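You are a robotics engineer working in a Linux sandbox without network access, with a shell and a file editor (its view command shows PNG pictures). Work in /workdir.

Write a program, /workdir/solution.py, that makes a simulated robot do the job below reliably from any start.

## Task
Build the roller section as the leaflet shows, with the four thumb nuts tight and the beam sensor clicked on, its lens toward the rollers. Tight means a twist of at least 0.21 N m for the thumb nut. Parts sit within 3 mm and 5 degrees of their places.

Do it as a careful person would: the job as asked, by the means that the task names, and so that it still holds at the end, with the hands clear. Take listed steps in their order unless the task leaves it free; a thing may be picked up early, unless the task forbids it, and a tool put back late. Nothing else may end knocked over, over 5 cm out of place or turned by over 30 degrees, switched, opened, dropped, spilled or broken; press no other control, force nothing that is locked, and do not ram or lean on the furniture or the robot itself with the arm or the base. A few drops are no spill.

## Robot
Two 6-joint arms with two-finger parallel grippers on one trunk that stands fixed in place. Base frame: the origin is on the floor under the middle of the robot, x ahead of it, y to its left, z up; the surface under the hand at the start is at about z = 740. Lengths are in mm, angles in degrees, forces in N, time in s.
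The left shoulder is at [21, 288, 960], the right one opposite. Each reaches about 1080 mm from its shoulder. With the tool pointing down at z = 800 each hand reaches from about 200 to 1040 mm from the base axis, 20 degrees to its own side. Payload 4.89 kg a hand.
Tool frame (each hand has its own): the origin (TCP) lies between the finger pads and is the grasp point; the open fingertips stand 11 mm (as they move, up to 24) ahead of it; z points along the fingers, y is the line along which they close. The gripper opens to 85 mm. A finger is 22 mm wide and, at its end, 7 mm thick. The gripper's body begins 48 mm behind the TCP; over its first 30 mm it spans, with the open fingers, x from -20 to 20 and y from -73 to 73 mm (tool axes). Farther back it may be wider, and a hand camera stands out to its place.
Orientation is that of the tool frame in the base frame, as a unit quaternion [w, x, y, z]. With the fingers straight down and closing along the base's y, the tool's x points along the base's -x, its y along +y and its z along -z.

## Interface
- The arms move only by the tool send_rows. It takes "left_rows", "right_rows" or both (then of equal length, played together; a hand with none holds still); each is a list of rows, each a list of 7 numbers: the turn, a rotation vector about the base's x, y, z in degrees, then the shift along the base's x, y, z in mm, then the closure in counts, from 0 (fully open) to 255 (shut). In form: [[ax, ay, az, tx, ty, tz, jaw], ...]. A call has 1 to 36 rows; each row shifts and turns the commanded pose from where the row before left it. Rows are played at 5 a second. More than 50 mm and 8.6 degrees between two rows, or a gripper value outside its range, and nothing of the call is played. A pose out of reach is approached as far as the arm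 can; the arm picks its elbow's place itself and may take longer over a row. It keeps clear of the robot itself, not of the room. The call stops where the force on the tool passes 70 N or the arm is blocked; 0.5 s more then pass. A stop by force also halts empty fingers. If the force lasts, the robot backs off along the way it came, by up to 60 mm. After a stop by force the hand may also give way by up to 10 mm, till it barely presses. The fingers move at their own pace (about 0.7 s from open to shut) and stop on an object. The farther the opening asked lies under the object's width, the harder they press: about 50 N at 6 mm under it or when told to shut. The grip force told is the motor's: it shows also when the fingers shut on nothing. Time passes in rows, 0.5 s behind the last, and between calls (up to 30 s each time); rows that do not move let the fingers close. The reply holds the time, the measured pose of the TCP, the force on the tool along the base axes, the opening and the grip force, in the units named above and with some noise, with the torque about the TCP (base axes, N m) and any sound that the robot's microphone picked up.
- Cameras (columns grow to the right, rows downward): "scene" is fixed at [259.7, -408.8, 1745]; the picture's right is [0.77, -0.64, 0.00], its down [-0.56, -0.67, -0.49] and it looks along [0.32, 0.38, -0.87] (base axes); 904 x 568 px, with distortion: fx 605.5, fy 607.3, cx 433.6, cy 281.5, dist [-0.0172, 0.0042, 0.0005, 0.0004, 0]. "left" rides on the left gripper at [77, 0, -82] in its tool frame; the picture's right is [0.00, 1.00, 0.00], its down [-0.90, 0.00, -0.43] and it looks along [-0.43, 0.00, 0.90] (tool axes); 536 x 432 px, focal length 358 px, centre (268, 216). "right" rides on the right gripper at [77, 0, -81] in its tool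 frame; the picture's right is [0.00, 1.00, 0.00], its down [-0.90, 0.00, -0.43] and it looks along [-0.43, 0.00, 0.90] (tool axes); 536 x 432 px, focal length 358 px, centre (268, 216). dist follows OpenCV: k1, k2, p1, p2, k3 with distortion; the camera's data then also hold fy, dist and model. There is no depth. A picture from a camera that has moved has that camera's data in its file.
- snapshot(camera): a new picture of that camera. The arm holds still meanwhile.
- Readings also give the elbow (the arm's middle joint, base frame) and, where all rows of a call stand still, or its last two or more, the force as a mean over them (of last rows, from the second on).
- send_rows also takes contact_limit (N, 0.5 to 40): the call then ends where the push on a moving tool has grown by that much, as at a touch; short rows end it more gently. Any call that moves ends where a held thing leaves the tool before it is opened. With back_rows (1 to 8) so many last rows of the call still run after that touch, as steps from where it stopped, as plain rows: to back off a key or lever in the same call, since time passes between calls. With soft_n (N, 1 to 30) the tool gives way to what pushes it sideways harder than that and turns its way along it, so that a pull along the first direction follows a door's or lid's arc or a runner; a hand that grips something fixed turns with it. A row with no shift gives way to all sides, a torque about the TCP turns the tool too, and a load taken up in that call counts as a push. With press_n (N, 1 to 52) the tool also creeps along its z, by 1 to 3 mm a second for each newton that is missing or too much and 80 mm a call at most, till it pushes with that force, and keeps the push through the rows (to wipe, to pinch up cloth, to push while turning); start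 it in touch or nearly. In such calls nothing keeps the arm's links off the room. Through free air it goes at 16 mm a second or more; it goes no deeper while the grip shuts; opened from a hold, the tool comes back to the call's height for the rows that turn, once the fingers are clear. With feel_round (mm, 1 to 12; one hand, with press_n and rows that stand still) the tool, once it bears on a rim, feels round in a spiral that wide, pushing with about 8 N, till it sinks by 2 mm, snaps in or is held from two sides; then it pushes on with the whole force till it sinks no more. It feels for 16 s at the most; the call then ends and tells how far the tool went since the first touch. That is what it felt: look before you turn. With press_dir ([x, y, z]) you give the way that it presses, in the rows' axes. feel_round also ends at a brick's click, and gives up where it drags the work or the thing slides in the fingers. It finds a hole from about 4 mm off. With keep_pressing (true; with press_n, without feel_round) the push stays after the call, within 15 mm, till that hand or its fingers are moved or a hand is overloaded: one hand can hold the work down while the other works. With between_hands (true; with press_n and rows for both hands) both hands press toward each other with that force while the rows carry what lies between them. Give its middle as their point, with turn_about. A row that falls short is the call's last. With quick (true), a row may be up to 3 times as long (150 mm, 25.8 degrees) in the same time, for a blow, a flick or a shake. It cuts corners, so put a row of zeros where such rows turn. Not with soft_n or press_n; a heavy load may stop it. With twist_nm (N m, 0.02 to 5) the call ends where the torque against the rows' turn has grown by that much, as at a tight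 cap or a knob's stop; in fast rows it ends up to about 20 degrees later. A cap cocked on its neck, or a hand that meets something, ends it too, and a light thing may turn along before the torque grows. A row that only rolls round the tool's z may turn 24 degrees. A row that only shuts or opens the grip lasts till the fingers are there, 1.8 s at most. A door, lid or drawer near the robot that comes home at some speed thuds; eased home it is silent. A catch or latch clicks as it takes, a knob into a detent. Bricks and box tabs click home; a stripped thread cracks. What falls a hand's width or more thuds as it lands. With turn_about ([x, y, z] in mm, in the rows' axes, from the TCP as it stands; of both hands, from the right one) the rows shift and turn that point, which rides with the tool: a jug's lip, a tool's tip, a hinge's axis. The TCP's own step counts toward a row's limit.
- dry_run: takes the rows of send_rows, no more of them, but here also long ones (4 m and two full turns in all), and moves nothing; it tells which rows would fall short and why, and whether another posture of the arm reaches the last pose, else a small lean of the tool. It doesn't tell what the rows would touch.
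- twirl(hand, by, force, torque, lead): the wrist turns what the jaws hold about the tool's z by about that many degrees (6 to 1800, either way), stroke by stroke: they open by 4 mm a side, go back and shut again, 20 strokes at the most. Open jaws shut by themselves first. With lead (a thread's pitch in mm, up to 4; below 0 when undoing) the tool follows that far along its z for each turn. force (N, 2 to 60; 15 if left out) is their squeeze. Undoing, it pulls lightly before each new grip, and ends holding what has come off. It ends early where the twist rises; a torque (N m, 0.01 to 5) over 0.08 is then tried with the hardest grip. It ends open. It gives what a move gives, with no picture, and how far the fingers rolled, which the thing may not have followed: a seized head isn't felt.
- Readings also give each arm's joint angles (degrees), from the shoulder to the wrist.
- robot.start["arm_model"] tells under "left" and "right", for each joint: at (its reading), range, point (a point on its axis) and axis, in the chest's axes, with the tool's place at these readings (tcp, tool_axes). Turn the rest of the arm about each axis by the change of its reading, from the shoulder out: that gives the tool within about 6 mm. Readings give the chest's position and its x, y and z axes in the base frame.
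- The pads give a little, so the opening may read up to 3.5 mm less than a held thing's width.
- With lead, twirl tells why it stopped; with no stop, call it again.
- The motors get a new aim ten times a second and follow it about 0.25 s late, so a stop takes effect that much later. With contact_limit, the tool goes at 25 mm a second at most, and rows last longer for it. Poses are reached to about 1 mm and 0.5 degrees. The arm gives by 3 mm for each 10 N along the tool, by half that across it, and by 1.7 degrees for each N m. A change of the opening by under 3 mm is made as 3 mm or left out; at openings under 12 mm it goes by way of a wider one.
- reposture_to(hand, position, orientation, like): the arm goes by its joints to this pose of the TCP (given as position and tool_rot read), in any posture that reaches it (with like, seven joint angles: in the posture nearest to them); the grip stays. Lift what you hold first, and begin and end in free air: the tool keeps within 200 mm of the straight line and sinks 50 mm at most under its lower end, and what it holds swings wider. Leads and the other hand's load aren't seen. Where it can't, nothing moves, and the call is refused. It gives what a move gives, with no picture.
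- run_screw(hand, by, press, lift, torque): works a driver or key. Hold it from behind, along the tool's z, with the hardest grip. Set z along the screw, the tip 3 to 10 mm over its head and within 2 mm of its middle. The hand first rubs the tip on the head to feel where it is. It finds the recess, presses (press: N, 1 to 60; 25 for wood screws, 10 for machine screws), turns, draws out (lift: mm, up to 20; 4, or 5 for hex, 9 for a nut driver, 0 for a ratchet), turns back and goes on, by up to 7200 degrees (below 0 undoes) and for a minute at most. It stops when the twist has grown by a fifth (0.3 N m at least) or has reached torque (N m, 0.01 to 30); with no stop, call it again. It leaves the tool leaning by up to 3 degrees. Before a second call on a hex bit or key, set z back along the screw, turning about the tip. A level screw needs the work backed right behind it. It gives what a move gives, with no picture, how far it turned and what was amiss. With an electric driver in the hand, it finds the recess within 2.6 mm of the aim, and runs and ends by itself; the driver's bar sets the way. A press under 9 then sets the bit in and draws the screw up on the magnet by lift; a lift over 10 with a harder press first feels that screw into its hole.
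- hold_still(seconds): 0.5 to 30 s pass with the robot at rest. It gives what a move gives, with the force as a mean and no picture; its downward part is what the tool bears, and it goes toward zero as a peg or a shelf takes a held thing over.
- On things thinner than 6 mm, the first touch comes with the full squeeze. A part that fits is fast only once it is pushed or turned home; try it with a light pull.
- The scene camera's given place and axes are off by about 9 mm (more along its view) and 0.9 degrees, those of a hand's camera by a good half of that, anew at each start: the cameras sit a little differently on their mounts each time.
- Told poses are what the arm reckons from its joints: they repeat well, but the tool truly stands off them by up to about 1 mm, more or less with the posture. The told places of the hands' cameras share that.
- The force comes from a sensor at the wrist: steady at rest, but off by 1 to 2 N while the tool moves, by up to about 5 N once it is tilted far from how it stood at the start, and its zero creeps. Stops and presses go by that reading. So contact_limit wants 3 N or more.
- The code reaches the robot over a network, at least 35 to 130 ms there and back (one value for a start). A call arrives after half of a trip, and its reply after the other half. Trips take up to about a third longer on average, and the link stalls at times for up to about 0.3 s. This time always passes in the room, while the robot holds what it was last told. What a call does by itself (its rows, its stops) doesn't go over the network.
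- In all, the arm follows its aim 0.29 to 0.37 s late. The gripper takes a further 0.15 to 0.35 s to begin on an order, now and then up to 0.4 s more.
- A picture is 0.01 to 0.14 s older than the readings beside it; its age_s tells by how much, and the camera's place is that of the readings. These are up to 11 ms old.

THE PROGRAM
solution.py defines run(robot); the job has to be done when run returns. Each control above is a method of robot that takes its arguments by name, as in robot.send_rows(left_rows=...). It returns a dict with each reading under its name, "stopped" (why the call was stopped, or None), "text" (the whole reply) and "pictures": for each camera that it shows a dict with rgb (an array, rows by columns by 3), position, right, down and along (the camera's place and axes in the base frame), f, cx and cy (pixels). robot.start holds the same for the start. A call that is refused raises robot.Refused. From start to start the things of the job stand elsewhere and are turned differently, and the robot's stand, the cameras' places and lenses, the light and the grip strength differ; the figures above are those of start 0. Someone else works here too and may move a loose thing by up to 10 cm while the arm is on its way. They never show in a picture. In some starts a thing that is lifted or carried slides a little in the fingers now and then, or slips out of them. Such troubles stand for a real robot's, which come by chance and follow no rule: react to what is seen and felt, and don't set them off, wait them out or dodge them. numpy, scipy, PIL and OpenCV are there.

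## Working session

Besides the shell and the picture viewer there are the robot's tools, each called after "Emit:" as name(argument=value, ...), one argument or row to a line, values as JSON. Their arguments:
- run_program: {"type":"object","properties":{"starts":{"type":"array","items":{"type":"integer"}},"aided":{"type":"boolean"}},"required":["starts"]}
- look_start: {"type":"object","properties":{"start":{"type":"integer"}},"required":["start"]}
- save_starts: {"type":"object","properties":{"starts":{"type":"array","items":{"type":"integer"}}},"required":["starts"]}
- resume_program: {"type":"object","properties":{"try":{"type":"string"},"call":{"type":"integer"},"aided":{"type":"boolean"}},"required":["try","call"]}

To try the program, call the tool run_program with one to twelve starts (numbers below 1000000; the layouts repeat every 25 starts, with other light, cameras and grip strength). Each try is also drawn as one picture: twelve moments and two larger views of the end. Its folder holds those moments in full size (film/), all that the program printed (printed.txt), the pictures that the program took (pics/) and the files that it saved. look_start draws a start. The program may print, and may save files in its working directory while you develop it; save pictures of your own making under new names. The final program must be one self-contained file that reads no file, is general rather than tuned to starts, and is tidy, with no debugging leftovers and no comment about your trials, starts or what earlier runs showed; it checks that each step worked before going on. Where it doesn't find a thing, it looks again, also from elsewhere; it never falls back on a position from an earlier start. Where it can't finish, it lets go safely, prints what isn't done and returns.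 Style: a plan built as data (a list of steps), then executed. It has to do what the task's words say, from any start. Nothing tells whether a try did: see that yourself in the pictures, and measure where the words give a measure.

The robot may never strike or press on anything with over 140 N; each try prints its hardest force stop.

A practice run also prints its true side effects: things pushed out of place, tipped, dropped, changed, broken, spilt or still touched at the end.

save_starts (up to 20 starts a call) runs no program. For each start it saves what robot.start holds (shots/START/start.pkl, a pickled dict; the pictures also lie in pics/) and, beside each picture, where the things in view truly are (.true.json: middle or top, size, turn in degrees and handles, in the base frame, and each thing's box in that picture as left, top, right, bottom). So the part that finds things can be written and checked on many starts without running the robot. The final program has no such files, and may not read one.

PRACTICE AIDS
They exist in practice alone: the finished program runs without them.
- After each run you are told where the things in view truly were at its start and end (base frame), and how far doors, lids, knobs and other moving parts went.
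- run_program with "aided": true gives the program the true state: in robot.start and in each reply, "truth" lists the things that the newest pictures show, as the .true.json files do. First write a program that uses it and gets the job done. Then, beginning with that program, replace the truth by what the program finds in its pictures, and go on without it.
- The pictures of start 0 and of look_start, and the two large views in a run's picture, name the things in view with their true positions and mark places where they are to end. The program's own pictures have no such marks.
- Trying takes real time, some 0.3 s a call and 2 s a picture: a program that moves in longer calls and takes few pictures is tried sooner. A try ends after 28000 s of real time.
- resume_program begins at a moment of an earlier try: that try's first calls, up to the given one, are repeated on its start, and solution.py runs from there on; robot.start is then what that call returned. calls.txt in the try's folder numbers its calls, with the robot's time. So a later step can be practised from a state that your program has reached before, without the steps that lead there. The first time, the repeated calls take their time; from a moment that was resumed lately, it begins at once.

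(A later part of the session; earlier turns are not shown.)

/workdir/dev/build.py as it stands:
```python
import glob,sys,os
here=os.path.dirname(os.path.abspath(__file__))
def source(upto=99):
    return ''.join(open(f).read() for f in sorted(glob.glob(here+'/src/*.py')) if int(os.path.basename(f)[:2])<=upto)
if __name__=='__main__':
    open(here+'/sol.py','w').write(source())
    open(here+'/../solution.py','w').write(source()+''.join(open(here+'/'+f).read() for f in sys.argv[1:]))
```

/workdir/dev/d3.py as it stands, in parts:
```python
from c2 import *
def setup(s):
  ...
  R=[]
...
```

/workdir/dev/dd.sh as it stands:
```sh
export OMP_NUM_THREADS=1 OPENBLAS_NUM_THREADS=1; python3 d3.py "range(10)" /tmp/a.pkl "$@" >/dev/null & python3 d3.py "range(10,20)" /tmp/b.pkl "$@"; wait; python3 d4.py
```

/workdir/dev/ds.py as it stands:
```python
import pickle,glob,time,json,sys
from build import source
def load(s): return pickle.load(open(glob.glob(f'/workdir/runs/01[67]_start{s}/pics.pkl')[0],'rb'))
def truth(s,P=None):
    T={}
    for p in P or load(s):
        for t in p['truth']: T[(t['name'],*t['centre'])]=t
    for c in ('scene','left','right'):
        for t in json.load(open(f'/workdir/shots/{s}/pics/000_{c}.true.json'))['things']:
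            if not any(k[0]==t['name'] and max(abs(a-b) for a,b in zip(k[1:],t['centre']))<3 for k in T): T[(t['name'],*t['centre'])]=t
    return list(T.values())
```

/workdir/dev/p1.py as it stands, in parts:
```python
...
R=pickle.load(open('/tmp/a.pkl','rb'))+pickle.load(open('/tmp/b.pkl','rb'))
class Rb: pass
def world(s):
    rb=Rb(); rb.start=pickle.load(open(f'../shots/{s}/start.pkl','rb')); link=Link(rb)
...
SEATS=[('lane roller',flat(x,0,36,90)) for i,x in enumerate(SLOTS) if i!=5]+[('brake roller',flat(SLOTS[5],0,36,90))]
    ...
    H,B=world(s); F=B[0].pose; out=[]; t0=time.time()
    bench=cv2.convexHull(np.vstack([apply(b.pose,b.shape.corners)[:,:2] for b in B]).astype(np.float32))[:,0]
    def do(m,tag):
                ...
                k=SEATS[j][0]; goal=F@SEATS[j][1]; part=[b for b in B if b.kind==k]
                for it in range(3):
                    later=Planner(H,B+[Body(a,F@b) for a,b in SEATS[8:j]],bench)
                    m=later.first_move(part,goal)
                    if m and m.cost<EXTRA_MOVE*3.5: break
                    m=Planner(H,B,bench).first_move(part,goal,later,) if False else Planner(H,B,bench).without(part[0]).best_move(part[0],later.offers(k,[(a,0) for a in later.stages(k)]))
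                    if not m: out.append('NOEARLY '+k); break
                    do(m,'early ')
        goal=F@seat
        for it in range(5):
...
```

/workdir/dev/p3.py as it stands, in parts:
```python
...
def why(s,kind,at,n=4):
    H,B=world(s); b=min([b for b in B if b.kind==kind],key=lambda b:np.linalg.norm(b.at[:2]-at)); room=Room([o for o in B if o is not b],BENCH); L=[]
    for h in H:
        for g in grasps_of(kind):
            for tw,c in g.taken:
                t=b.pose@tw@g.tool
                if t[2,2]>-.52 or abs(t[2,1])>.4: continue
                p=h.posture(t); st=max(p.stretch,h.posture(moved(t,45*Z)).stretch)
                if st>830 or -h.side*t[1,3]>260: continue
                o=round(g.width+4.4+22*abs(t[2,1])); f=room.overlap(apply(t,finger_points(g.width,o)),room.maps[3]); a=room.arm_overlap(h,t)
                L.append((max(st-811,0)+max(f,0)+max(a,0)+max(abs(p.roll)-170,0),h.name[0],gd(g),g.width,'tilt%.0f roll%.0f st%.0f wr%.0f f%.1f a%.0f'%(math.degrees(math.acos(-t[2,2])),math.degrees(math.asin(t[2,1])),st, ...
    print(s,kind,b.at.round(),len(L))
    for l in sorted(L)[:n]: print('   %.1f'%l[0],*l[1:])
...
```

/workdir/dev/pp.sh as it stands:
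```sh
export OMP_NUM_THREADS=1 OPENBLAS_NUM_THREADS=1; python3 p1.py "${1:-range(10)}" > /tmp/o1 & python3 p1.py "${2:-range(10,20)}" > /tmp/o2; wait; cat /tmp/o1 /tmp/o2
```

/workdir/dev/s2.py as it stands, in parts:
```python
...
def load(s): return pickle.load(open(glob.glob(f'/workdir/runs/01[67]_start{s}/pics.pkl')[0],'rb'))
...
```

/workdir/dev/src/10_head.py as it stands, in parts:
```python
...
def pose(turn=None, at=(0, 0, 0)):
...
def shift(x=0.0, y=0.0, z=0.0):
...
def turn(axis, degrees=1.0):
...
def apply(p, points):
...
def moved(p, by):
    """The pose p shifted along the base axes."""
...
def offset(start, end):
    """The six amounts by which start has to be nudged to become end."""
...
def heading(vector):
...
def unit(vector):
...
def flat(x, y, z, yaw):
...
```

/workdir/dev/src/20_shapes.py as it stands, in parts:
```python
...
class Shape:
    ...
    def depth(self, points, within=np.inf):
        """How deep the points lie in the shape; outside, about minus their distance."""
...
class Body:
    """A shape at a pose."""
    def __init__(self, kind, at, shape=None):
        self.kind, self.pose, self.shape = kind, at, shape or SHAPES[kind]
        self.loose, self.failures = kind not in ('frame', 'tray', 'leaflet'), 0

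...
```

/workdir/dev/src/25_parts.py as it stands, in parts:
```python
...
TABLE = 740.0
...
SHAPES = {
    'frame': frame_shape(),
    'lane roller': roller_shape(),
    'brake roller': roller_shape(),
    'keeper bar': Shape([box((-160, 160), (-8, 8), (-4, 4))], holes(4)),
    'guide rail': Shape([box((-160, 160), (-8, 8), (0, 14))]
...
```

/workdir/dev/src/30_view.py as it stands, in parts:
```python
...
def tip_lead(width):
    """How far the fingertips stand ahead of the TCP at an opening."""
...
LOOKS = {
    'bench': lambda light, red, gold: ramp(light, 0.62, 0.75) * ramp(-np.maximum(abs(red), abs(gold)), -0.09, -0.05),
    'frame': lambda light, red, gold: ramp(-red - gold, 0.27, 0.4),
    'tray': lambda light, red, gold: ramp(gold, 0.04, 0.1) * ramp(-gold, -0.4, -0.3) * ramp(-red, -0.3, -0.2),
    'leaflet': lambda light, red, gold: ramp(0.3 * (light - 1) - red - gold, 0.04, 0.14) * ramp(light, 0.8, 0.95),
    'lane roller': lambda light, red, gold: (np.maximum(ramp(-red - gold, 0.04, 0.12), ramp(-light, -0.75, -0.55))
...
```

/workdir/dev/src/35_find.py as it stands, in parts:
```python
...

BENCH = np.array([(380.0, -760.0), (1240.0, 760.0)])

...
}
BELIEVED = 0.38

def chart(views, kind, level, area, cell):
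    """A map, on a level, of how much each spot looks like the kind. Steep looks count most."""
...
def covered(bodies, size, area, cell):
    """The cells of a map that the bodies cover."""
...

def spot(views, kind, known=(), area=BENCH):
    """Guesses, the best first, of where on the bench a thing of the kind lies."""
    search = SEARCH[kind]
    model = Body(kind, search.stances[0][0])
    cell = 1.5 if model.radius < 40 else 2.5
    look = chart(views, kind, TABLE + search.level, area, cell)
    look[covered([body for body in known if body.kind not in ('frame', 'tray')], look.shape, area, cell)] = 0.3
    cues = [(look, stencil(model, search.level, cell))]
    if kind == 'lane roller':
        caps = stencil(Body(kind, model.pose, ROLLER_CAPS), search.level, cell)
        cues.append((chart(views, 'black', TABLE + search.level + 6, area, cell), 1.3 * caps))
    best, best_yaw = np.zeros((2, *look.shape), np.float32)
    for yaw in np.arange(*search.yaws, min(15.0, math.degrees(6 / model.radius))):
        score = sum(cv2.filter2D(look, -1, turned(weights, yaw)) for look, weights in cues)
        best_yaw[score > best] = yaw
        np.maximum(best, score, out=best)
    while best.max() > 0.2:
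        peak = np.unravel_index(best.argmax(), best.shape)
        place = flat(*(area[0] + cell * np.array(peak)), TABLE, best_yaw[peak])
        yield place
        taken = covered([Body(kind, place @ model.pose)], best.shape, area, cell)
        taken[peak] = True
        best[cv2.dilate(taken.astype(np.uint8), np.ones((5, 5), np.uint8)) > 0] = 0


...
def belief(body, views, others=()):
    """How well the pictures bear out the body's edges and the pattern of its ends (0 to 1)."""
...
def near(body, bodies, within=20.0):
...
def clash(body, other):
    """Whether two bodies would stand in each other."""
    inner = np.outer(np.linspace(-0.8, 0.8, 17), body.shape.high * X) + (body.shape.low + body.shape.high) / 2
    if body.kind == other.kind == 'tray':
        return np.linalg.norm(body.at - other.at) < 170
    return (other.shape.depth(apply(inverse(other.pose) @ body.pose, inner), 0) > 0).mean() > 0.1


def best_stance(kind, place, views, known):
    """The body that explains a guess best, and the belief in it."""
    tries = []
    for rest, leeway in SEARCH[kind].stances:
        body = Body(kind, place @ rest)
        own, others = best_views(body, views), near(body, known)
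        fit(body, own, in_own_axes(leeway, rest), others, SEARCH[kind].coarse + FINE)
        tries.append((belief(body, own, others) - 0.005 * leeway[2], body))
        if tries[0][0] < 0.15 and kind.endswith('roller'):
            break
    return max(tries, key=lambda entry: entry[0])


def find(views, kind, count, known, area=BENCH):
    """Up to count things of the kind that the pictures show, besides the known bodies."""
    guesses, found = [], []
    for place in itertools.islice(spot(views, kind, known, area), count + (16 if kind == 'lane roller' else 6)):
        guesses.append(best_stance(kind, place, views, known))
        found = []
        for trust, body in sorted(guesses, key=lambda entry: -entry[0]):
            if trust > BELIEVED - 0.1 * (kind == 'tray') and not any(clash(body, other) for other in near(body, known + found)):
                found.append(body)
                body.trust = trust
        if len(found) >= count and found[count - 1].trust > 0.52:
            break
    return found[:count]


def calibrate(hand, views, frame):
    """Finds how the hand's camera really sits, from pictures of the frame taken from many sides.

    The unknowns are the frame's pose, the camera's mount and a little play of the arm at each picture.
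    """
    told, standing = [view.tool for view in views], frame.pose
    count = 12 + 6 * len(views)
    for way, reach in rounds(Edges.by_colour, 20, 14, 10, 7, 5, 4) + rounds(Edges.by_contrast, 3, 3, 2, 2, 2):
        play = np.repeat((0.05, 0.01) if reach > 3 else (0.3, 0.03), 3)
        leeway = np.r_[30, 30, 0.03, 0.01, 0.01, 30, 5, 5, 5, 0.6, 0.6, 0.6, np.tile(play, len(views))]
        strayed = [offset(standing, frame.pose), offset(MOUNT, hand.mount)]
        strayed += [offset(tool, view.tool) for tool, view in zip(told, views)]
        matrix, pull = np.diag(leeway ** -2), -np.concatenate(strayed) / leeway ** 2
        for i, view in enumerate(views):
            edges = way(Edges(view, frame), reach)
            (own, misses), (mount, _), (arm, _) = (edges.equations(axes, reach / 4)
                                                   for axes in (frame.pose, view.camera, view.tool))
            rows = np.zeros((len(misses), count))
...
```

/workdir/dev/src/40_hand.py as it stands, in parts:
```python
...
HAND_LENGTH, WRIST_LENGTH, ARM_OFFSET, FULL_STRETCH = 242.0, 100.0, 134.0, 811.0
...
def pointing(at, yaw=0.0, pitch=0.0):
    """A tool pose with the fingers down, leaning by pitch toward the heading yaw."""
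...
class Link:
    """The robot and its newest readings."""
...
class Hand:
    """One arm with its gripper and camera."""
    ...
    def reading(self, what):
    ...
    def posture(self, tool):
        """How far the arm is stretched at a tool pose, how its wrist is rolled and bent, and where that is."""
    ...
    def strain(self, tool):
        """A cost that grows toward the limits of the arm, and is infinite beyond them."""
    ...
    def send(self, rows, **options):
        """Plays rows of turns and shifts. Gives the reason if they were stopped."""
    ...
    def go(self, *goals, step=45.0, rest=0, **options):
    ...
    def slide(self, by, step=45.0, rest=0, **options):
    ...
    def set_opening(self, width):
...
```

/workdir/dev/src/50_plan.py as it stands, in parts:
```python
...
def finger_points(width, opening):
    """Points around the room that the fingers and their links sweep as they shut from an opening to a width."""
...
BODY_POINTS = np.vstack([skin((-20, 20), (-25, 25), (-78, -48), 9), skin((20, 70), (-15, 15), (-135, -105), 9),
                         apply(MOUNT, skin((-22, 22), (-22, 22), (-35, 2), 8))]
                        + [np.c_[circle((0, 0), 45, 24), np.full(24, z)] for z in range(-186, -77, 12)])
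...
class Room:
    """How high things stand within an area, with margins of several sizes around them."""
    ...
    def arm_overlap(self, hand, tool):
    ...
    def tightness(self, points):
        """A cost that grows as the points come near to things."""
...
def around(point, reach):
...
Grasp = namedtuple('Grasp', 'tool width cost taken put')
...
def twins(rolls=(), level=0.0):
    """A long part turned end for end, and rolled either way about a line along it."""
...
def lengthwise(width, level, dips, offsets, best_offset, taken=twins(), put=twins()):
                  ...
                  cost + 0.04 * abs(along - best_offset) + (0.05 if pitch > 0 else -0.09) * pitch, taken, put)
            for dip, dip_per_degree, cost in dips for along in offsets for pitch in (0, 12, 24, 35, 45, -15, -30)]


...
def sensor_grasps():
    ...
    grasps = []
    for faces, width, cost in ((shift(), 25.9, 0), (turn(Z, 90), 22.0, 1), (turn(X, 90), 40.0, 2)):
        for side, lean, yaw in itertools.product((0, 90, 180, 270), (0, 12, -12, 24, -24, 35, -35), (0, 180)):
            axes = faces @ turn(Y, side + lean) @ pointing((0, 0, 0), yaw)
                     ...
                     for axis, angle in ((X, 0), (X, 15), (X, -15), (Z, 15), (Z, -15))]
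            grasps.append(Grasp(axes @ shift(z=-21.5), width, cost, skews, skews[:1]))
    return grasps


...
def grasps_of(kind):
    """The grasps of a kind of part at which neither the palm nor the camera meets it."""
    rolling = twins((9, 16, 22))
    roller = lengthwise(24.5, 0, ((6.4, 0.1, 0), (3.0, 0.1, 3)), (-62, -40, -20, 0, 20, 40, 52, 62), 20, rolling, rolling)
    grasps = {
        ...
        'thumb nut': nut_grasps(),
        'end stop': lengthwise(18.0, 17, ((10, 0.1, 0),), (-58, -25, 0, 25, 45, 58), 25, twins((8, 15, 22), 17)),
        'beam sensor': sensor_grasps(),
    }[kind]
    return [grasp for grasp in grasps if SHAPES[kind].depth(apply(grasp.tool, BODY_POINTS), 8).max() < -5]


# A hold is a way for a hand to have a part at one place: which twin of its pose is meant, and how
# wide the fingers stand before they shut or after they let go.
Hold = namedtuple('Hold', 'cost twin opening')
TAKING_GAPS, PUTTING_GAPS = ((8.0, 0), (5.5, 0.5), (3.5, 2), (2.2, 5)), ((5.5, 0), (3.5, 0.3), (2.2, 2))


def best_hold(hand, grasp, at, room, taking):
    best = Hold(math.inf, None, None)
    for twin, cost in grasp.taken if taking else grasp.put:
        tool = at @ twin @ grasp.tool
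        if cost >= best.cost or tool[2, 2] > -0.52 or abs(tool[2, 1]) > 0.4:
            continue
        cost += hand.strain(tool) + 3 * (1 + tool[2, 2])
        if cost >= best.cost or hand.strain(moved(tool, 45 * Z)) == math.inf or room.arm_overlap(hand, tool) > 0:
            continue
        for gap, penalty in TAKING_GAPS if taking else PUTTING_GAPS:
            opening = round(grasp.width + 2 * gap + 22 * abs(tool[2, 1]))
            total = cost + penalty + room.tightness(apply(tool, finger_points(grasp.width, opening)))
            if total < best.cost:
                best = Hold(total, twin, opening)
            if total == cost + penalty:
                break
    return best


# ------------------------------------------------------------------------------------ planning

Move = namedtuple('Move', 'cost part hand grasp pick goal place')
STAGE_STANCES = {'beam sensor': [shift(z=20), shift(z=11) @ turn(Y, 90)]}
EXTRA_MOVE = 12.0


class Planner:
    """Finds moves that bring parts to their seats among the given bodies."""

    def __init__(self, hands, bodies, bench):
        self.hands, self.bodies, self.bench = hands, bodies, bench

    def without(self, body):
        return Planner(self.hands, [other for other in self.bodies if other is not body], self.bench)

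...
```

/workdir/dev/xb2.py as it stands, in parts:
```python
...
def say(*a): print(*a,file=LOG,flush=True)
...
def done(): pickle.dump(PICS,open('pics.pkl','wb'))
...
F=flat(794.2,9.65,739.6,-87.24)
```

```bash
cd /workdir/dev; python3 - <<'E'
p='src/30_view.py'; s=open(p).read()
s=s.replace("""    'frame': lambda""","""    'anything': lambda light, red, gold: 1 - LOOKS['bench'](light, red, gold),
    'frame': lambda""",1)
open(p,'w').write(s)
p='src/35_find.py'; s=open(p).read()
s=s.replace('''def spot(views, kind, known=(), area=BENCH):
    """Guesses, the best first, of where on the bench a thing of the kind lies."""''','''def spot(views, kind, look_of, known, area):
    """Guesses, the best first, of where on the bench a thing of the kind lies, going by one of the looks."""''')
s=s.replace('''    look = chart(views, kind, TABLE + search.level, area, cell)
    look[covered([body for body in known if body.kind not in ('frame', 'tray')], look.shape, area, cell)] = 0.3
''','''    look = chart(views, look_of, TABLE + search.level, area, cell)
    explained = [body for body in known if body.loose or look_of == 'anything']
    look[covered(explained, look.shape, area, cell)] = 0.3
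''')
s=s.replace('''    if body.kind == other.kind == 'tray':
        return np.linalg.norm(body.at - other.at) < 170
''','''    if 'tray' in (body.kind, other.kind):
        return not (body.loose or other.loose) and np.linalg.norm(body.at - other.at) < 170
''')
a=s.index('    guesses, found = [], []'); b=s.index('def calibrate')
s=s[:a]+'''    steel = kind == 'lane roller'
    sources = [itertools.islice(spot(views, kind, look, known, area), count + (12 if steel else 6))
               for look in ((kind, 'anything') if steel else (kind,))]
    guesses, found = [], []
    for place in itertools.chain(*itertools.zip_longest(*sources)):
        if place is None or any(body.trust > SURE and clash(Body(kind, moved(place, 12 * Z)), body) for body in found):
            continue
        guesses.append(best_stance(kind, place, views, known))
        found = []
        for body in sorted(guesses, key=lambda guess: -guess.trust):
            if body.trust > BELIEVED and not any(clash(body, other) for other in near(body, known + found)):
                found.append(body)
        if len(found) >= count and found[count - 1].trust > SURE:
            break
    return found[:count]


'''+s[b:]
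s=s.replace('''    """The body that explains a guess best, and the belief in it."""''','''    """The body that explains a guess best."""''')
s=s.replace('''        tries.append((belief(body, own, others) - 0.005 * leeway[2], body))
        if tries[0][0] < 0.15 and kind.endswith('roller'):
            break
    return max(tries, key=lambda entry: entry[0])''','''        body.trust = belief(body, own, others) - 0.005 * leeway[2]
        tries.append(body)
        if tries[0].trust < 0.1 and kind.endswith('roller'):
            break
    return max(tries, key=lambda body: body.trust)''')
s=s.replace("BELIEVED = 0.38","BELIEVED, SURE = 0.38, 0.52")
open(p,'w').write(s)
p='src/20_shapes.py'; s=open(p).read()
s=s.replace("self.loose, self.failures = kind not in ('frame', 'tray', 'leaflet'), 0","self.loose, self.trust, self.failures = kind not in ('frame', 'tray', 'leaflet'), 1.0, 0")
open(p,'w').write(s)
E
time bash dd.sh | head -16
```

```text
10 15s 11 11s 12 13s 13 11s 14 16s 15 16s 16 11s 17 14s 18 15s 19 15s 
leaflet 65 62 59 69 66 65 70 61 67 67 64 62 75 58 69 63 71 65 76 70
tray 64 68 63 61 64 64 65 66 67 68 57 65 68 70 67 60 61 59 67 61
lane roller 52 59 -3 45 50 56 46 52 50 51 -1 54 38 53 48 49 52 -1 51 43 [-0.07 -0.18  0.33  0.03  0.03] [0.47 0.45 0.4  0.29 0.12]
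  bad 0 [945. 364. 757.] [ 0.86  1.18  2.26  0.33 -2.14] 0.52
  bad 2 [ 755. -221.  761.] [ 0.92  0.51 -2.56 -0.03  1.38] 0.47
  bad 7 [1052.  363.  755.] [-0.1  -1.    3.27 -1.51  1.6 ] 0.54
  bad 7 [1082. -326.  758.] [-3.04 -3.27  6.45  0.6   1.04] 0.53
  bad 12 [ 613. -186.  751.] [ 1.01  2.46 -1.36 -1.62  1.12] 0.39
  bad 17 [911. 406. 756.] [ 0.14 -0.28  0.61 -0.07 -3.72] 0.60
  bad 18 [ 691. -383.  756.] [ 0.81  0.14  0.35  0.53 -4.8 ] 0.52
  bad 19 [ 952. -252.  755.] [-0.26 -0.37  0.32 -0.44 -2.67] 0.51
brake roller 66 55 45 50 47 56 60 50 52 47 54 63 69 60 47 65 54 47 52 48 [-0.04  0.27  0.08  0.04  0.04] [0.5  0.55 0.48 0.39 0.12]
keeper bar 87 83 41 83 77 84 73 83 87 86 74 83 85 86 85 78 83 84 82 83 [ 0.11 -0.11  0.09 -0.02  0.03] [0.53 0.47 0.15 0.29 0.03]
guide rail 77 79 72 72 70 75 71 78 77 74 68 78 80 74 77 71 81 68 81 75 [-0.09 -0.08  0.    0.    0.04] [0.45 0.39 0.15 0.3  0.03]
thumb nut 61 63 62 52 62 64 70 58 63 59 66 57 62 62 69 52 57 55 61 66 [ 0.13 -0.06  0.08  0.    0.  ] [0.54 0.55 0.08 0.   0.  ]
real	2m16.601s
user	4m26.636s
sys	0m1.356s
```

```bash
cd /workdir/dev; python3 - <<'E'
p='src/30_view.py'; s=open(p).read()
s=s.replace("""    'anything': lambda light, red, gold: 1 - LOOKS['bench'](light, red, gold),
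""","")
open(p,'w').write(s)
p='src/35_find.py'; s=open(p).read()
s=s.replace('''def spot(views, kind, look_of, known, area):
    """Guesses, the best first, of where on the bench a thing of the kind lies, going by one of the looks."""''','''def spot(views, kind, known, area):
    """Guesses, the best first, of where on the bench a thing of the kind lies."""''')
s=s.replace('''    look = chart(views, look_of, TABLE + search.level, area, cell)
    explained = [body for body in known if body.loose or look_of == 'anything']
    look[covered(explained, look.shape, area, cell)] = 0.3
''','''    look = chart(views, kind, TABLE + search.level, area, cell)
    look[covered([body for body in known if body.kind not in ('frame', 'tray')], look.shape, area, cell)] = 0.3
''')
a=s.index("    steel = kind == 'lane roller'"); b=s.index('        guesses.append(best_stance')
s=s[:a]+'''    guesses, found = [], []
    for place in itertools.islice(spot(views, kind, known, area), count + (16 if kind == 'lane roller' else 6)):
'''+s[b:]
s=s.replace('''def calibrate(''','''def bench_top(views, bodies, cell=5.0):
    """A map of the cells where the bench top is bare, or would be without the loose bodies."""
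    bare = (chart(views, 'bench', TABLE, BENCH, cell) > 0.7).astype(np.uint8)
    _, labels, stats, _ = cv2.connectedComponentsWithStats(cv2.morphologyEx(bare, cv2.MORPH_OPEN, np.ones((5, 5))))
    top = labels == 1 + stats[1:, cv2.CC_STAT_AREA].argmax()
    rows, columns = np.flatnonzero(top.mean(1) > 0.2), np.flatnonzero(top.mean(0) > 0.45)
    under = covered([body for body in bodies if body.loose], top.shape, BENCH, cell).astype(np.uint8)
    result = np.zeros_like(under)
    window = np.s_[rows[0]:rows[-1], columns[0]:columns[-1]]
    result[window] = (top | cv2.dilate(under, np.ones((9, 9), np.uint8)))[window]
    return cv2.morphologyEx(result, cv2.MORPH_CLOSE, np.ones((3, 3)))


def calibrate(''')
s=s.replace("def bench_top(views, bodies, cell=5.0)","def bench_top(views, bodies, cell=COARSE_CELL)")
s=s.replace("BENCH = np.array([(380.0, -760.0), (1240.0, 760.0)])","BENCH, COARSE_CELL = np.array([(380.0, -760.0), (1240.0, 760.0)]), 5")
open(p,'w').write(s)

p='src/50_plan.py'; s=open(p).read()
s=s.replace("for pitch in (0, 12, 24, 35, 45, -15, -30)]","\n            for pitch in (0, 12, 24, 32, 40, 48, -15, -30, -42, -52)]").replace("for along in offsets \n","for along in offsets\n")
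s=s.replace("""            grasps.append(Grasp(axes @ shift(z=-21.5), width, cost, skews, skews[:1]))""","""            grasps += [Grasp(axes @ shift(z=-back), width, cost + extra, skews, skews[:1]) for back, extra in ((21.5, 0), (27, 4))]""")
s=s.replace("(0, 12, -12, 24, -24, 35, -35), (0, 180))","(0, 12, -12, 24, -24, 35, -35, 45), (0, 180))")
s=s.replace("(-62, -40, -20, 0, 20, 40, 52, 62), 20, rolling","range(-60, 65, 10), 20, rolling")
s=s.replace("twins((8, 15, 22), 17)","twins((8, 15, 22, 29, 35), 17)")
s=s.replace('''    """The grasps of a kind of part at which neither the palm nor the camera meets it."""''','''    """The grasps of a kind of part at which neither the palm nor the camera meets it, the cheapest first."""''')
s=s.replace("""    return [grasp for grasp in grasps if SHAPES[kind].depth(apply(grasp.tool, BODY_POINTS), 8).max() < -5]""",
"""    return sorted((grasp for grasp in grasps if SHAPES[kind].depth(apply(grasp.tool, BODY_POINTS), 8).max() < -5),
                  key=lambda grasp: grasp.cost)""")
a=s.index('# A hold is a way')
s=s[:a]+'''# A hold is a way for a hand to have a part at one place: which twin of its pose is meant, and how
# wide the fingers stand before they shut or after they let go. Gaps beside the part come with costs.
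Hold = namedtuple('Hold', 'cost twin opening')
TAKING_GAPS, PUTTING_GAPS = ((8.0, 0), (5.5, 0.5), (3.5, 2), (2.2, 5)), ((5.5, 0), (3.5, 0.3), (2.2, 2))


def best_hold(hand, grasp, at, room, taking, most_tilt=58):
    best = Hold(math.inf, None, None)
    gaps = TAKING_GAPS if taking else PUTTING_GAPS
    for twin, cost in grasp.taken if taking else grasp.put:
        tool = at @ twin @ grasp.tool
        if cost >= best.cost or -tool[2, 2] < math.cos(math.radians(most_tilt)):
            continue
        cost += hand.strain(tool) + 3 * (1 + tool[2, 2])
        if cost >= best.cost or hand.posture(moved(tool, 30 * Z)).stretch > FULL_STRETCH + 2:
            continue
        if room.arm_overlap(hand, tool) > 0:
            continue
        for gap, penalty in reversed(gaps):
            opening = round(grasp.width + 2 * gap + 22 * abs(tool[2, 1]))
            total = cost + penalty + room.tightness(apply(tool, finger_points(grasp.width, opening)))
            if total == math.inf:
                break
            if total < best.cost:
                best = Hold(total, twin, opening)
    return best


# ------------------------------------------------------------------------------------ planning

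Move = namedtuple('Move', 'cost part hand grasp pick goal place')
STAGE_STANCES = {'beam sensor': [shift(z=20), shift(z=11) @ turn(Y, 90)]}
EXTRA_MOVE = 12.0


class Planner:
    """Finds moves that bring parts to their seats among the given bodies.

    An offer tells, for a hand and a grasp, the cost of the best goal, that goal and the hold there.
    """

    def __init__(self, hands, bodies, top):
        self.hands, self.bodies, self.top = hands, bodies, top

    def without(self, body):
        return Planner(self.hands, [other for other in self.bodies if other is not body], self.top)

    @cached_property
    def room(self):
        return Room(self.bodies, BENCH)

    def offer(self, kind, goals, most_tilt=58):
        """The offer of some goals, which come as pairs of a cost and a pose."""
        goals = sorted(goals, key=lambda entry: entry[0])

        @lru_cache(None)
        def best_goal(hand, i):
            best = (math.inf, None, None)
            for cost, goal in itertools.takewhile(lambda entry: entry[0] < best[0], goals):
                hold = best_hold(hand, grasps_of(kind)[i], goal, self.room, False, most_tilt)
                if cost + hold.cost < best[0]:
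                    best = (cost + hold.cost, goal, hold)
            return best
        return best_goal

    def best_move(self, part, offer, best=None):
        """The cheapest move of a part that is not among the bodies, unless the best so far is cheaper."""
        for (i, grasp), hand in itertools.product(enumerate(grasps_of(part.kind)), self.hands):
            cost = grasp.cost + 4 * part.failures
            if best and cost + 1.5 > best.cost:
                break
            pick = best_hold(hand, grasp, part.pose, self.room, True)
            if cost + pick.cost < (best.cost if best else math.inf):
                onward, goal, place = offer(hand, i)
                if place:
                    cost += pick.cost + onward + np.linalg.norm(goal[:3, 3] - part.at) / 300
                    best = cheapest([best, Move(cost, part, hand, grasp, pick, goal, place)])
        return best

    def stages(self, kind):
        """Poses in which a part of the kind can be put down on free parts of the bench, left, middle and right."""
        bare = self.top * (self.room.maps[0][::COARSE_CELL, ::COARSE_CELL] < TABLE + 1)
        free = COARSE_CELL * cv2.distanceTransform(bare, cv2.DIST_L2, 3)
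        x, y = BENCH[0][:, None, None] + COARSE_CELL * np.indices(free.shape)
        poses = []
        for rest, yaw in itertools.product(STAGE_STANCES.get(kind, [shift(z=-SHAPES[kind].low[2])]),
                                           range(0, 360 if kind == 'beam sensor' else 180, 45)):
            model = Body(kind, turn(Z, yaw) @ rest)
            half = int(model.radius / COARSE_CELL) + 1
            footprint = covered([model], (2 * half + 1,) * 2, around(model.at, half * COARSE_CELL), COARSE_CELL)
            clear = cv2.erode(free, footprint.astype(np.uint8), borderValue=0)
            merit = np.minimum(clear, 60) - 0.2 * np.maximum(x - 800, 0) - 0.04 * np.abs(y)
            for zone in (y > 200, np.abs(y) <= 200, y < -200):
                best = np.unravel_index(np.where(zone, merit, -np.inf).argmax(), merit.shape)
                if clear[best] > 15:
                    poses.append(flat(x[best], y[best], TABLE, yaw) @ rest)
        return poses

    def seat_offer(self, kind, seat):
        return self.offer(kind, [(0, seat)], 26 if kind == 'beam sensor' else 58)

    def staged_offer(self, kind, offer):
        """The offer to put a part down where the given offer can be taken up next."""
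        moves = (self.best_move(Body(kind, at), offer) for at in self.stages(kind))
        return self.offer(kind, [(move.cost + EXTRA_MOVE, move.part.pose) for move in moves if move])

    def first_move(self, parts, seat, later=None):
        """The first of at most three moves that bring one of the parts to the seat.

        With later, the planner for the time when the seat is ready, it is a move to a free spot.
        """
        kind, onward, best = parts[0].kind, later or self, None
        planners = [self.without(part) for part in parts]
        offer = onward.seat_offer(kind, seat)
        for extra in range(3):
            offer = onward.staged_offer(kind, offer) if extra else offer
            for planner, part in zip(planners, parts) if extra or not later else ():
                best = planner.best_move(part, offer, best)
            if best and best.cost < EXTRA_MOVE * (extra + 1.5):
                break
        return best

    def clearing_move(self, parts, seat):
        """A move that takes a loose part out of the way of one of the parts."""
        for part in parts:
            offer = self.seat_offer(part.kind, seat)
            for other in near(part, self.bodies, 0):
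                planner = self.without(other)
                if other.loose and planner.without(part).best_move(part, offer):
                    move = planner.best_move(other, self.offer(other.kind, [(0, at) for at in self.stages(other.kind)]))
                    if move:
                        return move
        return None


def cheapest(moves):
    return min(filter(None, moves), key=lambda move: move.cost, default=None)
'''
open(p,'w').write(s)
p='p1.py'; s=open(p).read()
s=s.replace("    bench=cv2.convexHull(np.vstack([apply(b.pose,b.shape.corners)[:,:2] for b in B]).astype(np.float32))[:,0]","    bench=TOPS[s]")
s=s.replace("class Rb: pass","class Rb: pass\nTOPS=pickle.load(open('tops.pkl','rb'))")
a=s.index("                for it in range(3):"); b=s.index("        goal=F@seat")
s=s[:a]+'''                later=Planner(H,B+[Body(a,F@b) for a,b in SEATS[8:j]],bench)
                m=later.first_move(part,goal)
                if not m or m.pick.cost>6:
                    m=Planner(H,B,bench).first_move(part,goal,later)
                    if m: do(m,'early ')
                    else: out.append('NOEARLY '+k)
'''+s[b:]
open(p,'w').write(s)
E
python3 - <<'E'
import sys; sys.path.insert(0,'.')
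from d3 import *
from sheet import sheet
R=pickle.load(open('/tmp/a.pkl','rb'))+pickle.load(open('/tmp/b.pkl','rb')); T={}
pickle.dump(R,open('found.pkl','wb'))
for s in range(20):
    P,V,hs,fr=setup(s); T[s]=bench_top(V,[Body(r[1],r[4]) for r in R if r[0]==s])
pickle.dump(T,open('tops.pkl','wb')); print([(s,*(BENCH[0]+5*np.array([np.flatnonzero(T[s].any(1-k))[[0,-1]] for k in (0,1)]).T).T.ravel().astype(int).tolist()) for s in T])
E
time timeout 550 bash pp.sh
```

```text
[(0, 505, 1235, -620, 665), (1, 455, 1235, -670, 615), (2, 570, 1235, 255, 715), (3, 505, 1075, -570, -145), (4, 455, 1235, -720, 565), (5, 505, 1235, -570, 715), (6, 505, 1235, -620, 665), (7, 605, 1235, 425, 665), (8, 505, 1235, -620, 665), (9, 505, 1235, -620, 665), (10, 455, 1235, -670, 615), (11, 550, 1235, -670, 615), (12, 455, 1235, -620, 665), (13, 455, 1235, -620, 665), (14, 505, 1235, -620, 665), (15, 550, 1235, -620, 665), (16, 600, 1235, 260, 715), (17, 505, 1235, -620, 665), (18, 555, 1235, -670, 615), (19, 555, 1235, -520, 755)]
0 23s stage beam 30(l w25 t24 pk1 o42 pl0)[580. 205.]; stage beam 15(l w25 t44 pk1 o42 pl1)[630. 285.]
1 21s stage beam 29(l w25 t0 pk1 o42 pl0)[530. 205.]; stage beam 15(l w25 t44 pk1 o42 pl1)[525. 295.]
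2 15s lane 9(l 30/0 pk6 o39 pl2); stage beam 32(l w40 t12 pk0 o56 pl0)[640. 555.]; stage beam 16(l w25 t44 pk1 o42 pl1)[730. 560.]
3 10s stage beam 21(l w25 t45 pk1 o42 pl2)[ 560. -200.]
4 21s stage beam 35(l w40 t35 pk3 o56 pl1)[530. 205.]; stage beam 16(l w25 t44 pk1 o42 pl1)[525. 295.]
5 53s clear guid 10(r 80/32 pk4 o32 pl1)[ 695. -530.]; clear guid 2(l 46/0 pk0 o32 pl0)[775. 520.]; stage beam 29(l w25 t12 pk0 o42 pl0)[580. 205.]; stage beam 16(l w25 t44 pk1 o42 pl1)[620. 285.]
6 11s end  9(l 45/0 pk4 o40 pl3); stage beam 25(l w25 t37 pk5 o47 pl1)[575. 205.]
7 10s lane 15(l 40/12 pk6 o49 pl3); early end  36(l 42/32 pk7 o42 pl1)[705. 565.]; keep 10(l 81/12 pk2 o32 pl5); clear guid 1(l 46/0 pk0 o32 pl0)[780. 455.]; end  11(l 23/24 pk0 o34 pl7); stage beam 17(l w25 t35 pk1 o42 pl1)[675. 495.]
8 27s lane 20(r 59/-15 pk12 o35 pl1); end  8(r -1/12 pk3 o34 pl3); stage beam 29(l w25 t12 pk0 o42 pl0)[585. 205.]; stage beam 16(l w25 t44 pk1 o42 pl1)[575. 305.]
9 9s stage beam 17(l w25 t35 pk1 o42 pl1)[575. 205.]
10 33s clear keep 3(r 81/0 pk0 o32 pl0)[ 670. -555.]; lane 15(r 30/0 pk10 o44 pl1); stage beam 29(l w25 t0 pk0 o42 pl0)[530. 205.]; stage beam 16(l w25 t44 pk1 o42 pl1)[525. 295.]
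11 28s lane 9(r 39/12 pk5 o44 pl1); early end  24(r 25/0 pk8 o45 pl0)[ 820. -560.]; early beam 37(l w40 t24 pk1 o56 pl0)[755. 460.]; keep 9(r 69/24 pk1 o32 pl5); stage beam 17(l w25 t44 pk1 o42 pl1)[620. 205.]
12 10s stage beam 25(l w25 t37 pk5 o47 pl1)[525. 305.]
13 10s stage beam 17(l w25 t44 pk1 o42 pl1)[525. 205.]
14 31s clear guid 12(r 80/12 pk9 o20 pl0)[ 740. -460.]; early beam 28(l w25 t37 pk6 o47 pl1)[575. 475.]; keep 11(l 67/12 pk5 o23 pl3)
15 26s lane 15(l 40/12 pk8 o38 pl2); early end  20(r 23/24 pk3 o37 pl1)[645. -70.]; stage beam 35(r w25 t44 pk2 o42 pl2)[630. 205.]; stage beam 17(l w25 t44 pk1 o42 pl1)[625. 305.]
16 13s NOEARLY end stop; keep 9(l 43/32 pk1 o32 pl5); NO end  [1049.   21.  768.]; stage beam 38(l w40 t24 pk2 o56 pl0)[670. 335.]; stage beam 17(l w25 t44 pk1 o42 pl1)[700. 430.]
17 30s stage lane 38(r 61/32 pk16 o32 pl1)[ 615. -400.]; stage beam 30(l w25 t0 pk2 o42 pl0)[585. 255.]; stage beam 16(l w25 t44 pk1 o42 pl1)[575. 345.]
18 28s NO lane [960. -88. 752.]; stage beam 36(l w40 t24 pk5 o58 pl0)[635. 205.]; stage beam 16(l w25 t44 pk1 o42 pl1)[625. 305.]
19 14s lane 9(l 30/0 pk5 o44 pl2); keep 23(l 39/0 pk14 o20 pl8); end  10(l 23/12 pk5 o32 pl4); stage beam 26(l w25 t46 pk7 o41 pl1)[640. 255.]
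real	3m43.582s
user	6m54.936s
sys	0m3.716s
```

```bash
cd /workdir/dev; python3 - <<'E'
p='src/35_find.py'; s=open(p).read()
a=s.index("    _, labels, stats, _ = cv2.conn"); b=s.index("def calibrate(")
s=s[:a]+'''    labels = cv2.connectedComponents(cv2.morphologyEx(bare, cv2.MORPH_OPEN, np.ones((5, 5))))[1]
    middle = labels[:, labels.shape[1] // 6:-labels.shape[1] // 6]
    top = np.isin(labels, middle[middle > 0])
    rows, columns = np.flatnonzero(top.mean(1) > 0.2), np.flatnonzero(top.mean(0) > 0.4)
    under = covered([body for body in bodies if body.loose], top.shape, BENCH, cell).astype(np.uint8)
    result = np.zeros_like(under)
    window = np.s_[rows[0]:rows[-1], columns[0]:columns[-1]]
    result[window] = (top | cv2.dilate(under, np.ones((9, 9), np.uint8)))[window]
    return cv2.morphologyEx(result, cv2.MORPH_CLOSE, np.ones((3, 3)))


'''+s[b:]
open(p,'w').write(s)
p='p3.py'; s=open(p).read()
s=s.replace("if t[2,2]>-.52 or abs(t[2,1])>.4: continue","if t[2,2]>-.52: continue").replace("st=max(p.stretch,h.posture(moved(t,45*Z)).stretch)","st=max(p.stretch,h.posture(moved(t,30*Z)).stretch-2)")
open(p,'w').write(s)
E
python3 - <<'E'
import sys; sys.path.insert(0,'.')
from d3 import *
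R=pickle.load(open('found.pkl','rb')); T={}
for s in range(20):
    P,V,hs,fr=setup(s); T[s]=bench_top(V,[Body(r[1],r[4]) for r in R if r[0]==s])
pickle.dump(T,open('tops.pkl','wb')); print([(s,*(BENCH[0]+5*np.array([np.flatnonzero(T[s].any(1-k))[[0,-1]] for k in (0,1)]).T).T.ravel().astype(int)[[0,2,3]].tolist()) for s in T])
E
sed -i "s#^R=pickle.*#R=pickle.load(open('found.pkl','rb'))#" p1.py
python3 p3.py "[(16,'end stop',(1049,21),6),(18,'lane roller',(960,-88),6)]"; python3 p2.py "[(16,1000,0),(18,930,-88),(8,640,-100),(15,1000,-100),(7,1040,-300)]"
```

```text
[(0, 505, -620, 665), (1, 455, -670, 615), (2, 505, -570, 715), (3, 505, -570, 715), (4, 455, -720, 565), (5, 505, -570, 715), (6, 505, -620, 665), (7, 605, -650, 665), (8, 505, -620, 665), (9, 505, -620, 665), (10, 455, -670, 615), (11, 550, -670, 615), (12, 455, -620, 665), (13, 455, -620, 665), (14, 505, -620, 665), (15, 550, -620, 665), (16, 600, -570, 715), (17, 505, -620, 665), (18, 555, -670, 615), (19, 555, -520, 755)]
16 end stop [1049.   21.  768.] 131
   1.1 r -22/-30 18.0 tilt41 roll29 st810 wr-127 f1.1 a-2
   2.3 r 22/32 18.0 tilt42 roll-29 st807 wr54 f2.1 a0
   5.4 r 22/32 18.0 tilt38 roll-22 st816 wr51 f-6.5 a-1
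   9.4 r 23/24 18.0 tilt42 roll-35 st814 wr54 f4.7 a1
   12.3 l 45/0 18.0 tilt35 roll-35 st823 wr80 f-0.4 a-31
   12.8 r 23/24 18.0 tilt37 roll-29 st821 wr52 f-1.7 a3
18 lane roller [960. -88. 752.] 1734
   5.5 r -61/-30 24.5 tilt30 roll0 st816 wr-85 f0.2 a-44
   7.9 r 61/24 24.5 tilt24 roll-0 st819 wr93 f-1.6 a-11
   8.8 r 59/24 24.5 tilt24 roll-0 st819 wr92 f0.8 a-8
   9.0 r -59/-30 24.5 tilt30 roll0 st816 wr-86 f3.6 a-41
   10.8 r -62/-42 24.5 tilt42 roll0 st814 wr-81 f7.8 a-38
   11.4 r -52/-42 24.5 tilt42 roll0 st814 wr-82 f8.1 a-31
```

View /workdir/view/a.png

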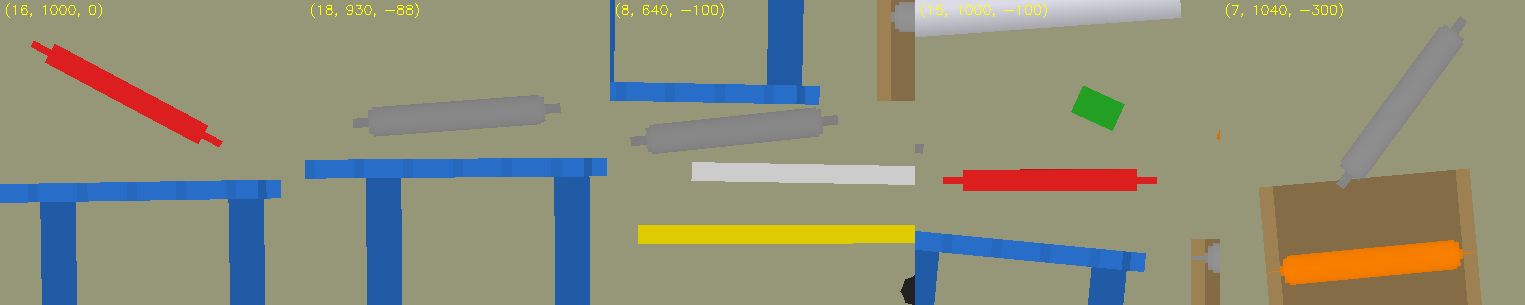

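```bash
cd /workdir/dev; cat > x14.py <<'E'

def run(robot):
    link=Link(robot); L,R=Hand(link,'left'),Hand(link,'right'); Link.call=_call
    L.set_opening(34); S=apply(F,[-126,-84.5,95.5]); n=F[:3,1]
    L.go(pointing(S-n*70+60*Z,heading(F[:3,0])),rest=4); w=L.width; say('w',w)
    for rise in (5,12,18,24,30,36,42,48,56,68,80):
        guess=float(np.interp(rise,(0,10,42,49,96),(w/2+7.5,w/2+8,w/2+24,w/2+31.5,67)))
        L.go(pointing(S-n*(guess+3+7)+(tip_lead(w)-rise)*Z,heading(F[:3,0])),rest=3); f0=L.reading('mean force')
        st=L.slide(n*26,step=.7,contact_limit=3); L.send([np.zeros(6)]*3); f=L.reading('mean force')-f0
        d=(S-L.tool[:3,3])@n-3-(f@n)/6.5
        say('rise',round(S[2]-L.tool[2,3]+tip_lead(w),1),'outer %.1f'%(d-w/2),'guess %.1f'%(guess-w/2),f,bool(st))
        L.slide(-n*16)
    L.slide(120*Z)
    for g in (pointing((930,330,900)),pointing((960,180,880),-70,30),pointing((1000,300,870),0,30)):
        L.go(g,rest=1)
        for want in (800,806,809,811,813,815,817,820):
            u=unit((g[:3,3]-242*g[:3,2]-L.base)*(1,1,0)); t=g
            for i in range(3): t=moved(t,u*(want-L.posture(t).stretch))
            st=L.go(t,step=5,rest=2); say(want,'got %.1f'%L.posture(L.tool).stretch,offset(t,L.tool),L.reading('joint angles')[3],st or '',[l[:150] for l in link.readings['text'].split('\n') if 'short' in l or 'reach' in l])
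    done()
E
python3 build.py xb2.py x14.py
```

```text
(no output)
```

Emit:
run_program(
  starts=[0],
  aided=true,
)

```text
start 0: the program ran to its end; ended at 139 s after 73 calls; force stops 0; side effects: none; picture: runs/018_start0/film.png
truly, at the start (base frame, mm): roller frame middle [794.0, 9.0, 787.0], turned -87.0 degrees; lane roller middle [789.0, 322.0, 764.0], turned -95.0 degrees; lane roller middle [845.0, 317.0, 764.0], turned -95.0 degrees; lane roller middle [945.0, 363.0, 755.0], turned 53.0 degrees; lane roller middle [557.0, 217.0, 752.0], turned 92.0 degrees; lane roller middle [772.0, -299.0, 764.0], turned -89.0 degrees; brake roller middle [892.0, -289.0, 757.0], turned 3.0 degrees; lane roller middle [745.0, -436.0, 752.0], turned 5.0 degrees; lane roller middle [716.0, -300.0, 764.0], turned -89.0 degrees; keeper bar middle [648.0, 180.0, 744.0], turned -84.0 degrees; guide rail middle [510.0, 299.0, 754.0], turned -90.0 degrees; keeper bar middle [629.0, -179.0, 744.0], turned 96.0 degrees; guide rail middle [574.0, -138.0, 754.0], turned -92.0 degrees; end stop middle [967.0, -123.0, 768.0], turned -11.0 degrees; thumb nut middle [570.0, 439.0, 748.0], turned -86.0 degrees; thumb nut middle [531.0, -243.0, 748.0], turned 178.0 degrees
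truly, at the end (base frame, mm): roller frame middle [794.0, 9.0, 787.0], turned -87.0 degrees; lane roller middle [789.0, 322.0, 764.0], turned -95.0 degrees; lane roller middle [845.0, 317.0, 764.0], turned -95.0 degrees; lane roller middle [945.0, 363.0, 755.0], turned 53.0 degrees; lane roller middle [557.0, 217.0, 752.0], turned 92.0 degrees; lane roller middle [772.0, -299.0, 764.0], turned -89.0 degrees; brake roller middle [892.0, -289.0, 757.0], turned 3.0 degrees; lane roller middle [745.0, -436.0, 752.0], turned 5.0 degrees; lane roller middle [716.0, -300.0, 764.0], turned -89.0 degrees; keeper bar middle [648.0, 180.0, 744.0], turned -84.0 degrees; guide rail middle [510.0, 299.0, 754.0], turned -90.0 degrees; keeper bar middle [629.0, -179.0, 744.0], turned 96.0 degrees; guide rail middle [574.0, -138.0, 754.0], turned -92.0 degrees; end stop middle [967.0, -123.0, 768.0], turned -11.0 degrees; thumb nut middle [570.0, 439.0, 748.0], turned -86.0 degrees; thumb nut middle [756.0, 513.0, 748.0], turned 22.0 degrees
```

```bash
cd /workdir; cut -c1-260 runs/018_start0/log.txt
```

```text
w 33.8
rise 5.3 outer 4.1 guess 7.8 [-2.26 -0.5   0.18] True
rise 11.8 outer 13.5 guess 9.0 [-1.79 -0.62 -0.59] True
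rise 17.1 outer 13.6 guess 12.0 [-1.69  0.14 -0.49] True
rise 23.9 outer 13.7 guess 15.0 [-1.17 -0.13 -0.81] True
rise 29.8 outer 13.6 guess 18.0 [-1.02 -0.08 -0.5 ] True
rise 36.3 outer 14.5 guess 21.0 [-1.57 -0.1  -0.54] True
rise 41.4 outer 20.7 guess 24.0 [-0.97  0.23  1.62] True
rise 47.8 outer 30.5 guess 30.4 [-0.97  0.33 -0.12] True
rise 56.0 outer 31.5 guess 34.3 [-1.1  -0.08 -0.27] True
rise 67.0 outer 38.5 guess 39.0 [-0.69 -0.12 -0.05] True
rise 80.4 outer 43.8 guess 43.8 [-0.79  0.16  0.33] True
800 got 799.2 [0.68 0.66 0.4  0.   0.   0.11] 24.1  []
806 got 806.4 [-0.36 -0.11 -0.1   0.    0.    0.11] 18.7  []
809 got 809.0 [ 0.07 -0.3  -0.3   0.    0.    0.11] 16.5  []
811 got 810.6 [0.29 0.11 0.5  0.   0.   0.11] 14.4  []
813 got 811.7 [ 0.31 -0.08 -0.7   0.23 -0.23 -0.23] 13.2  []
815 got 815.8 [-0.28  0.33  0.1  -0.11  0.11 -0.23] 6.7  []
817 got 817.4 [-0.36  0.23  0.1  -0.11  0.    0.23] 1.6  []
820 got 816.6 [ 1.37 -0.65  0.    0.23 -0.46  0.23] 1.4  []
800 got 800.4 [ 0.27 -0.39 -0.04  0.11  0.22  0.08] 23.5  []
806 got 804.9 [-0.26  0.32  0.27 -0.3  -0.21  0.16] 19.7  []
809 got 810.0 [-0.17 -0.22 -0.48  0.32  0.02 -0.24] 15.4  []
811 got 809.5 [ 0.04 -0.08  0.44 -0.3  -0.21  0.16] 15.7  []
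813 got 813.4 [ 0.4   0.34  0.11 -0.04  0.19  0.12] 10.8  []
815 got 816.3 [-0.41 -0.   -0.46  0.32  0.02 -0.24] 5.4  []
817 got 816.5 [ 0.31 -0.16  0.05  0.01 -0.11  0.11] 4.4  []
820 got 817.1 [ 0.63 -2.2   0.33 -0.06 -0.25  0.1 ] 1.1  []
800 got 799.8 [ 0.78 -0.1   0.01  0.2   0.2   0.3 ] 23.8  []
806 got 805.5 [ 0.41  0.26  0.57 -0.17 -0.13 -0.19] 19.6  []
809 got 808.8 [-0.44 -0.31 -0.78 -0.17 -0.13 -0.19] 16.7  []
811 got 810.4 [ 0.16  0.28  0.14  0.17 -0.13  0.19] 14.6  []
813 got 812.3 [ 0.26 -0.23 -0.03  0.17 -0.13  0.19] 12.6  []
815 got 817.0 [-0.57  0.25  0.21 -0.06  0.45 -0.22] 1.7  []
817 got 816.1 [ 0.5  -0.06 -0.06 -0.03 -0.16 -0.11] 6.3  []
820 got 816.8 [ 1.86  0.67 -0.61 -0.03 -0.38 -0.11] 2.0  []
```

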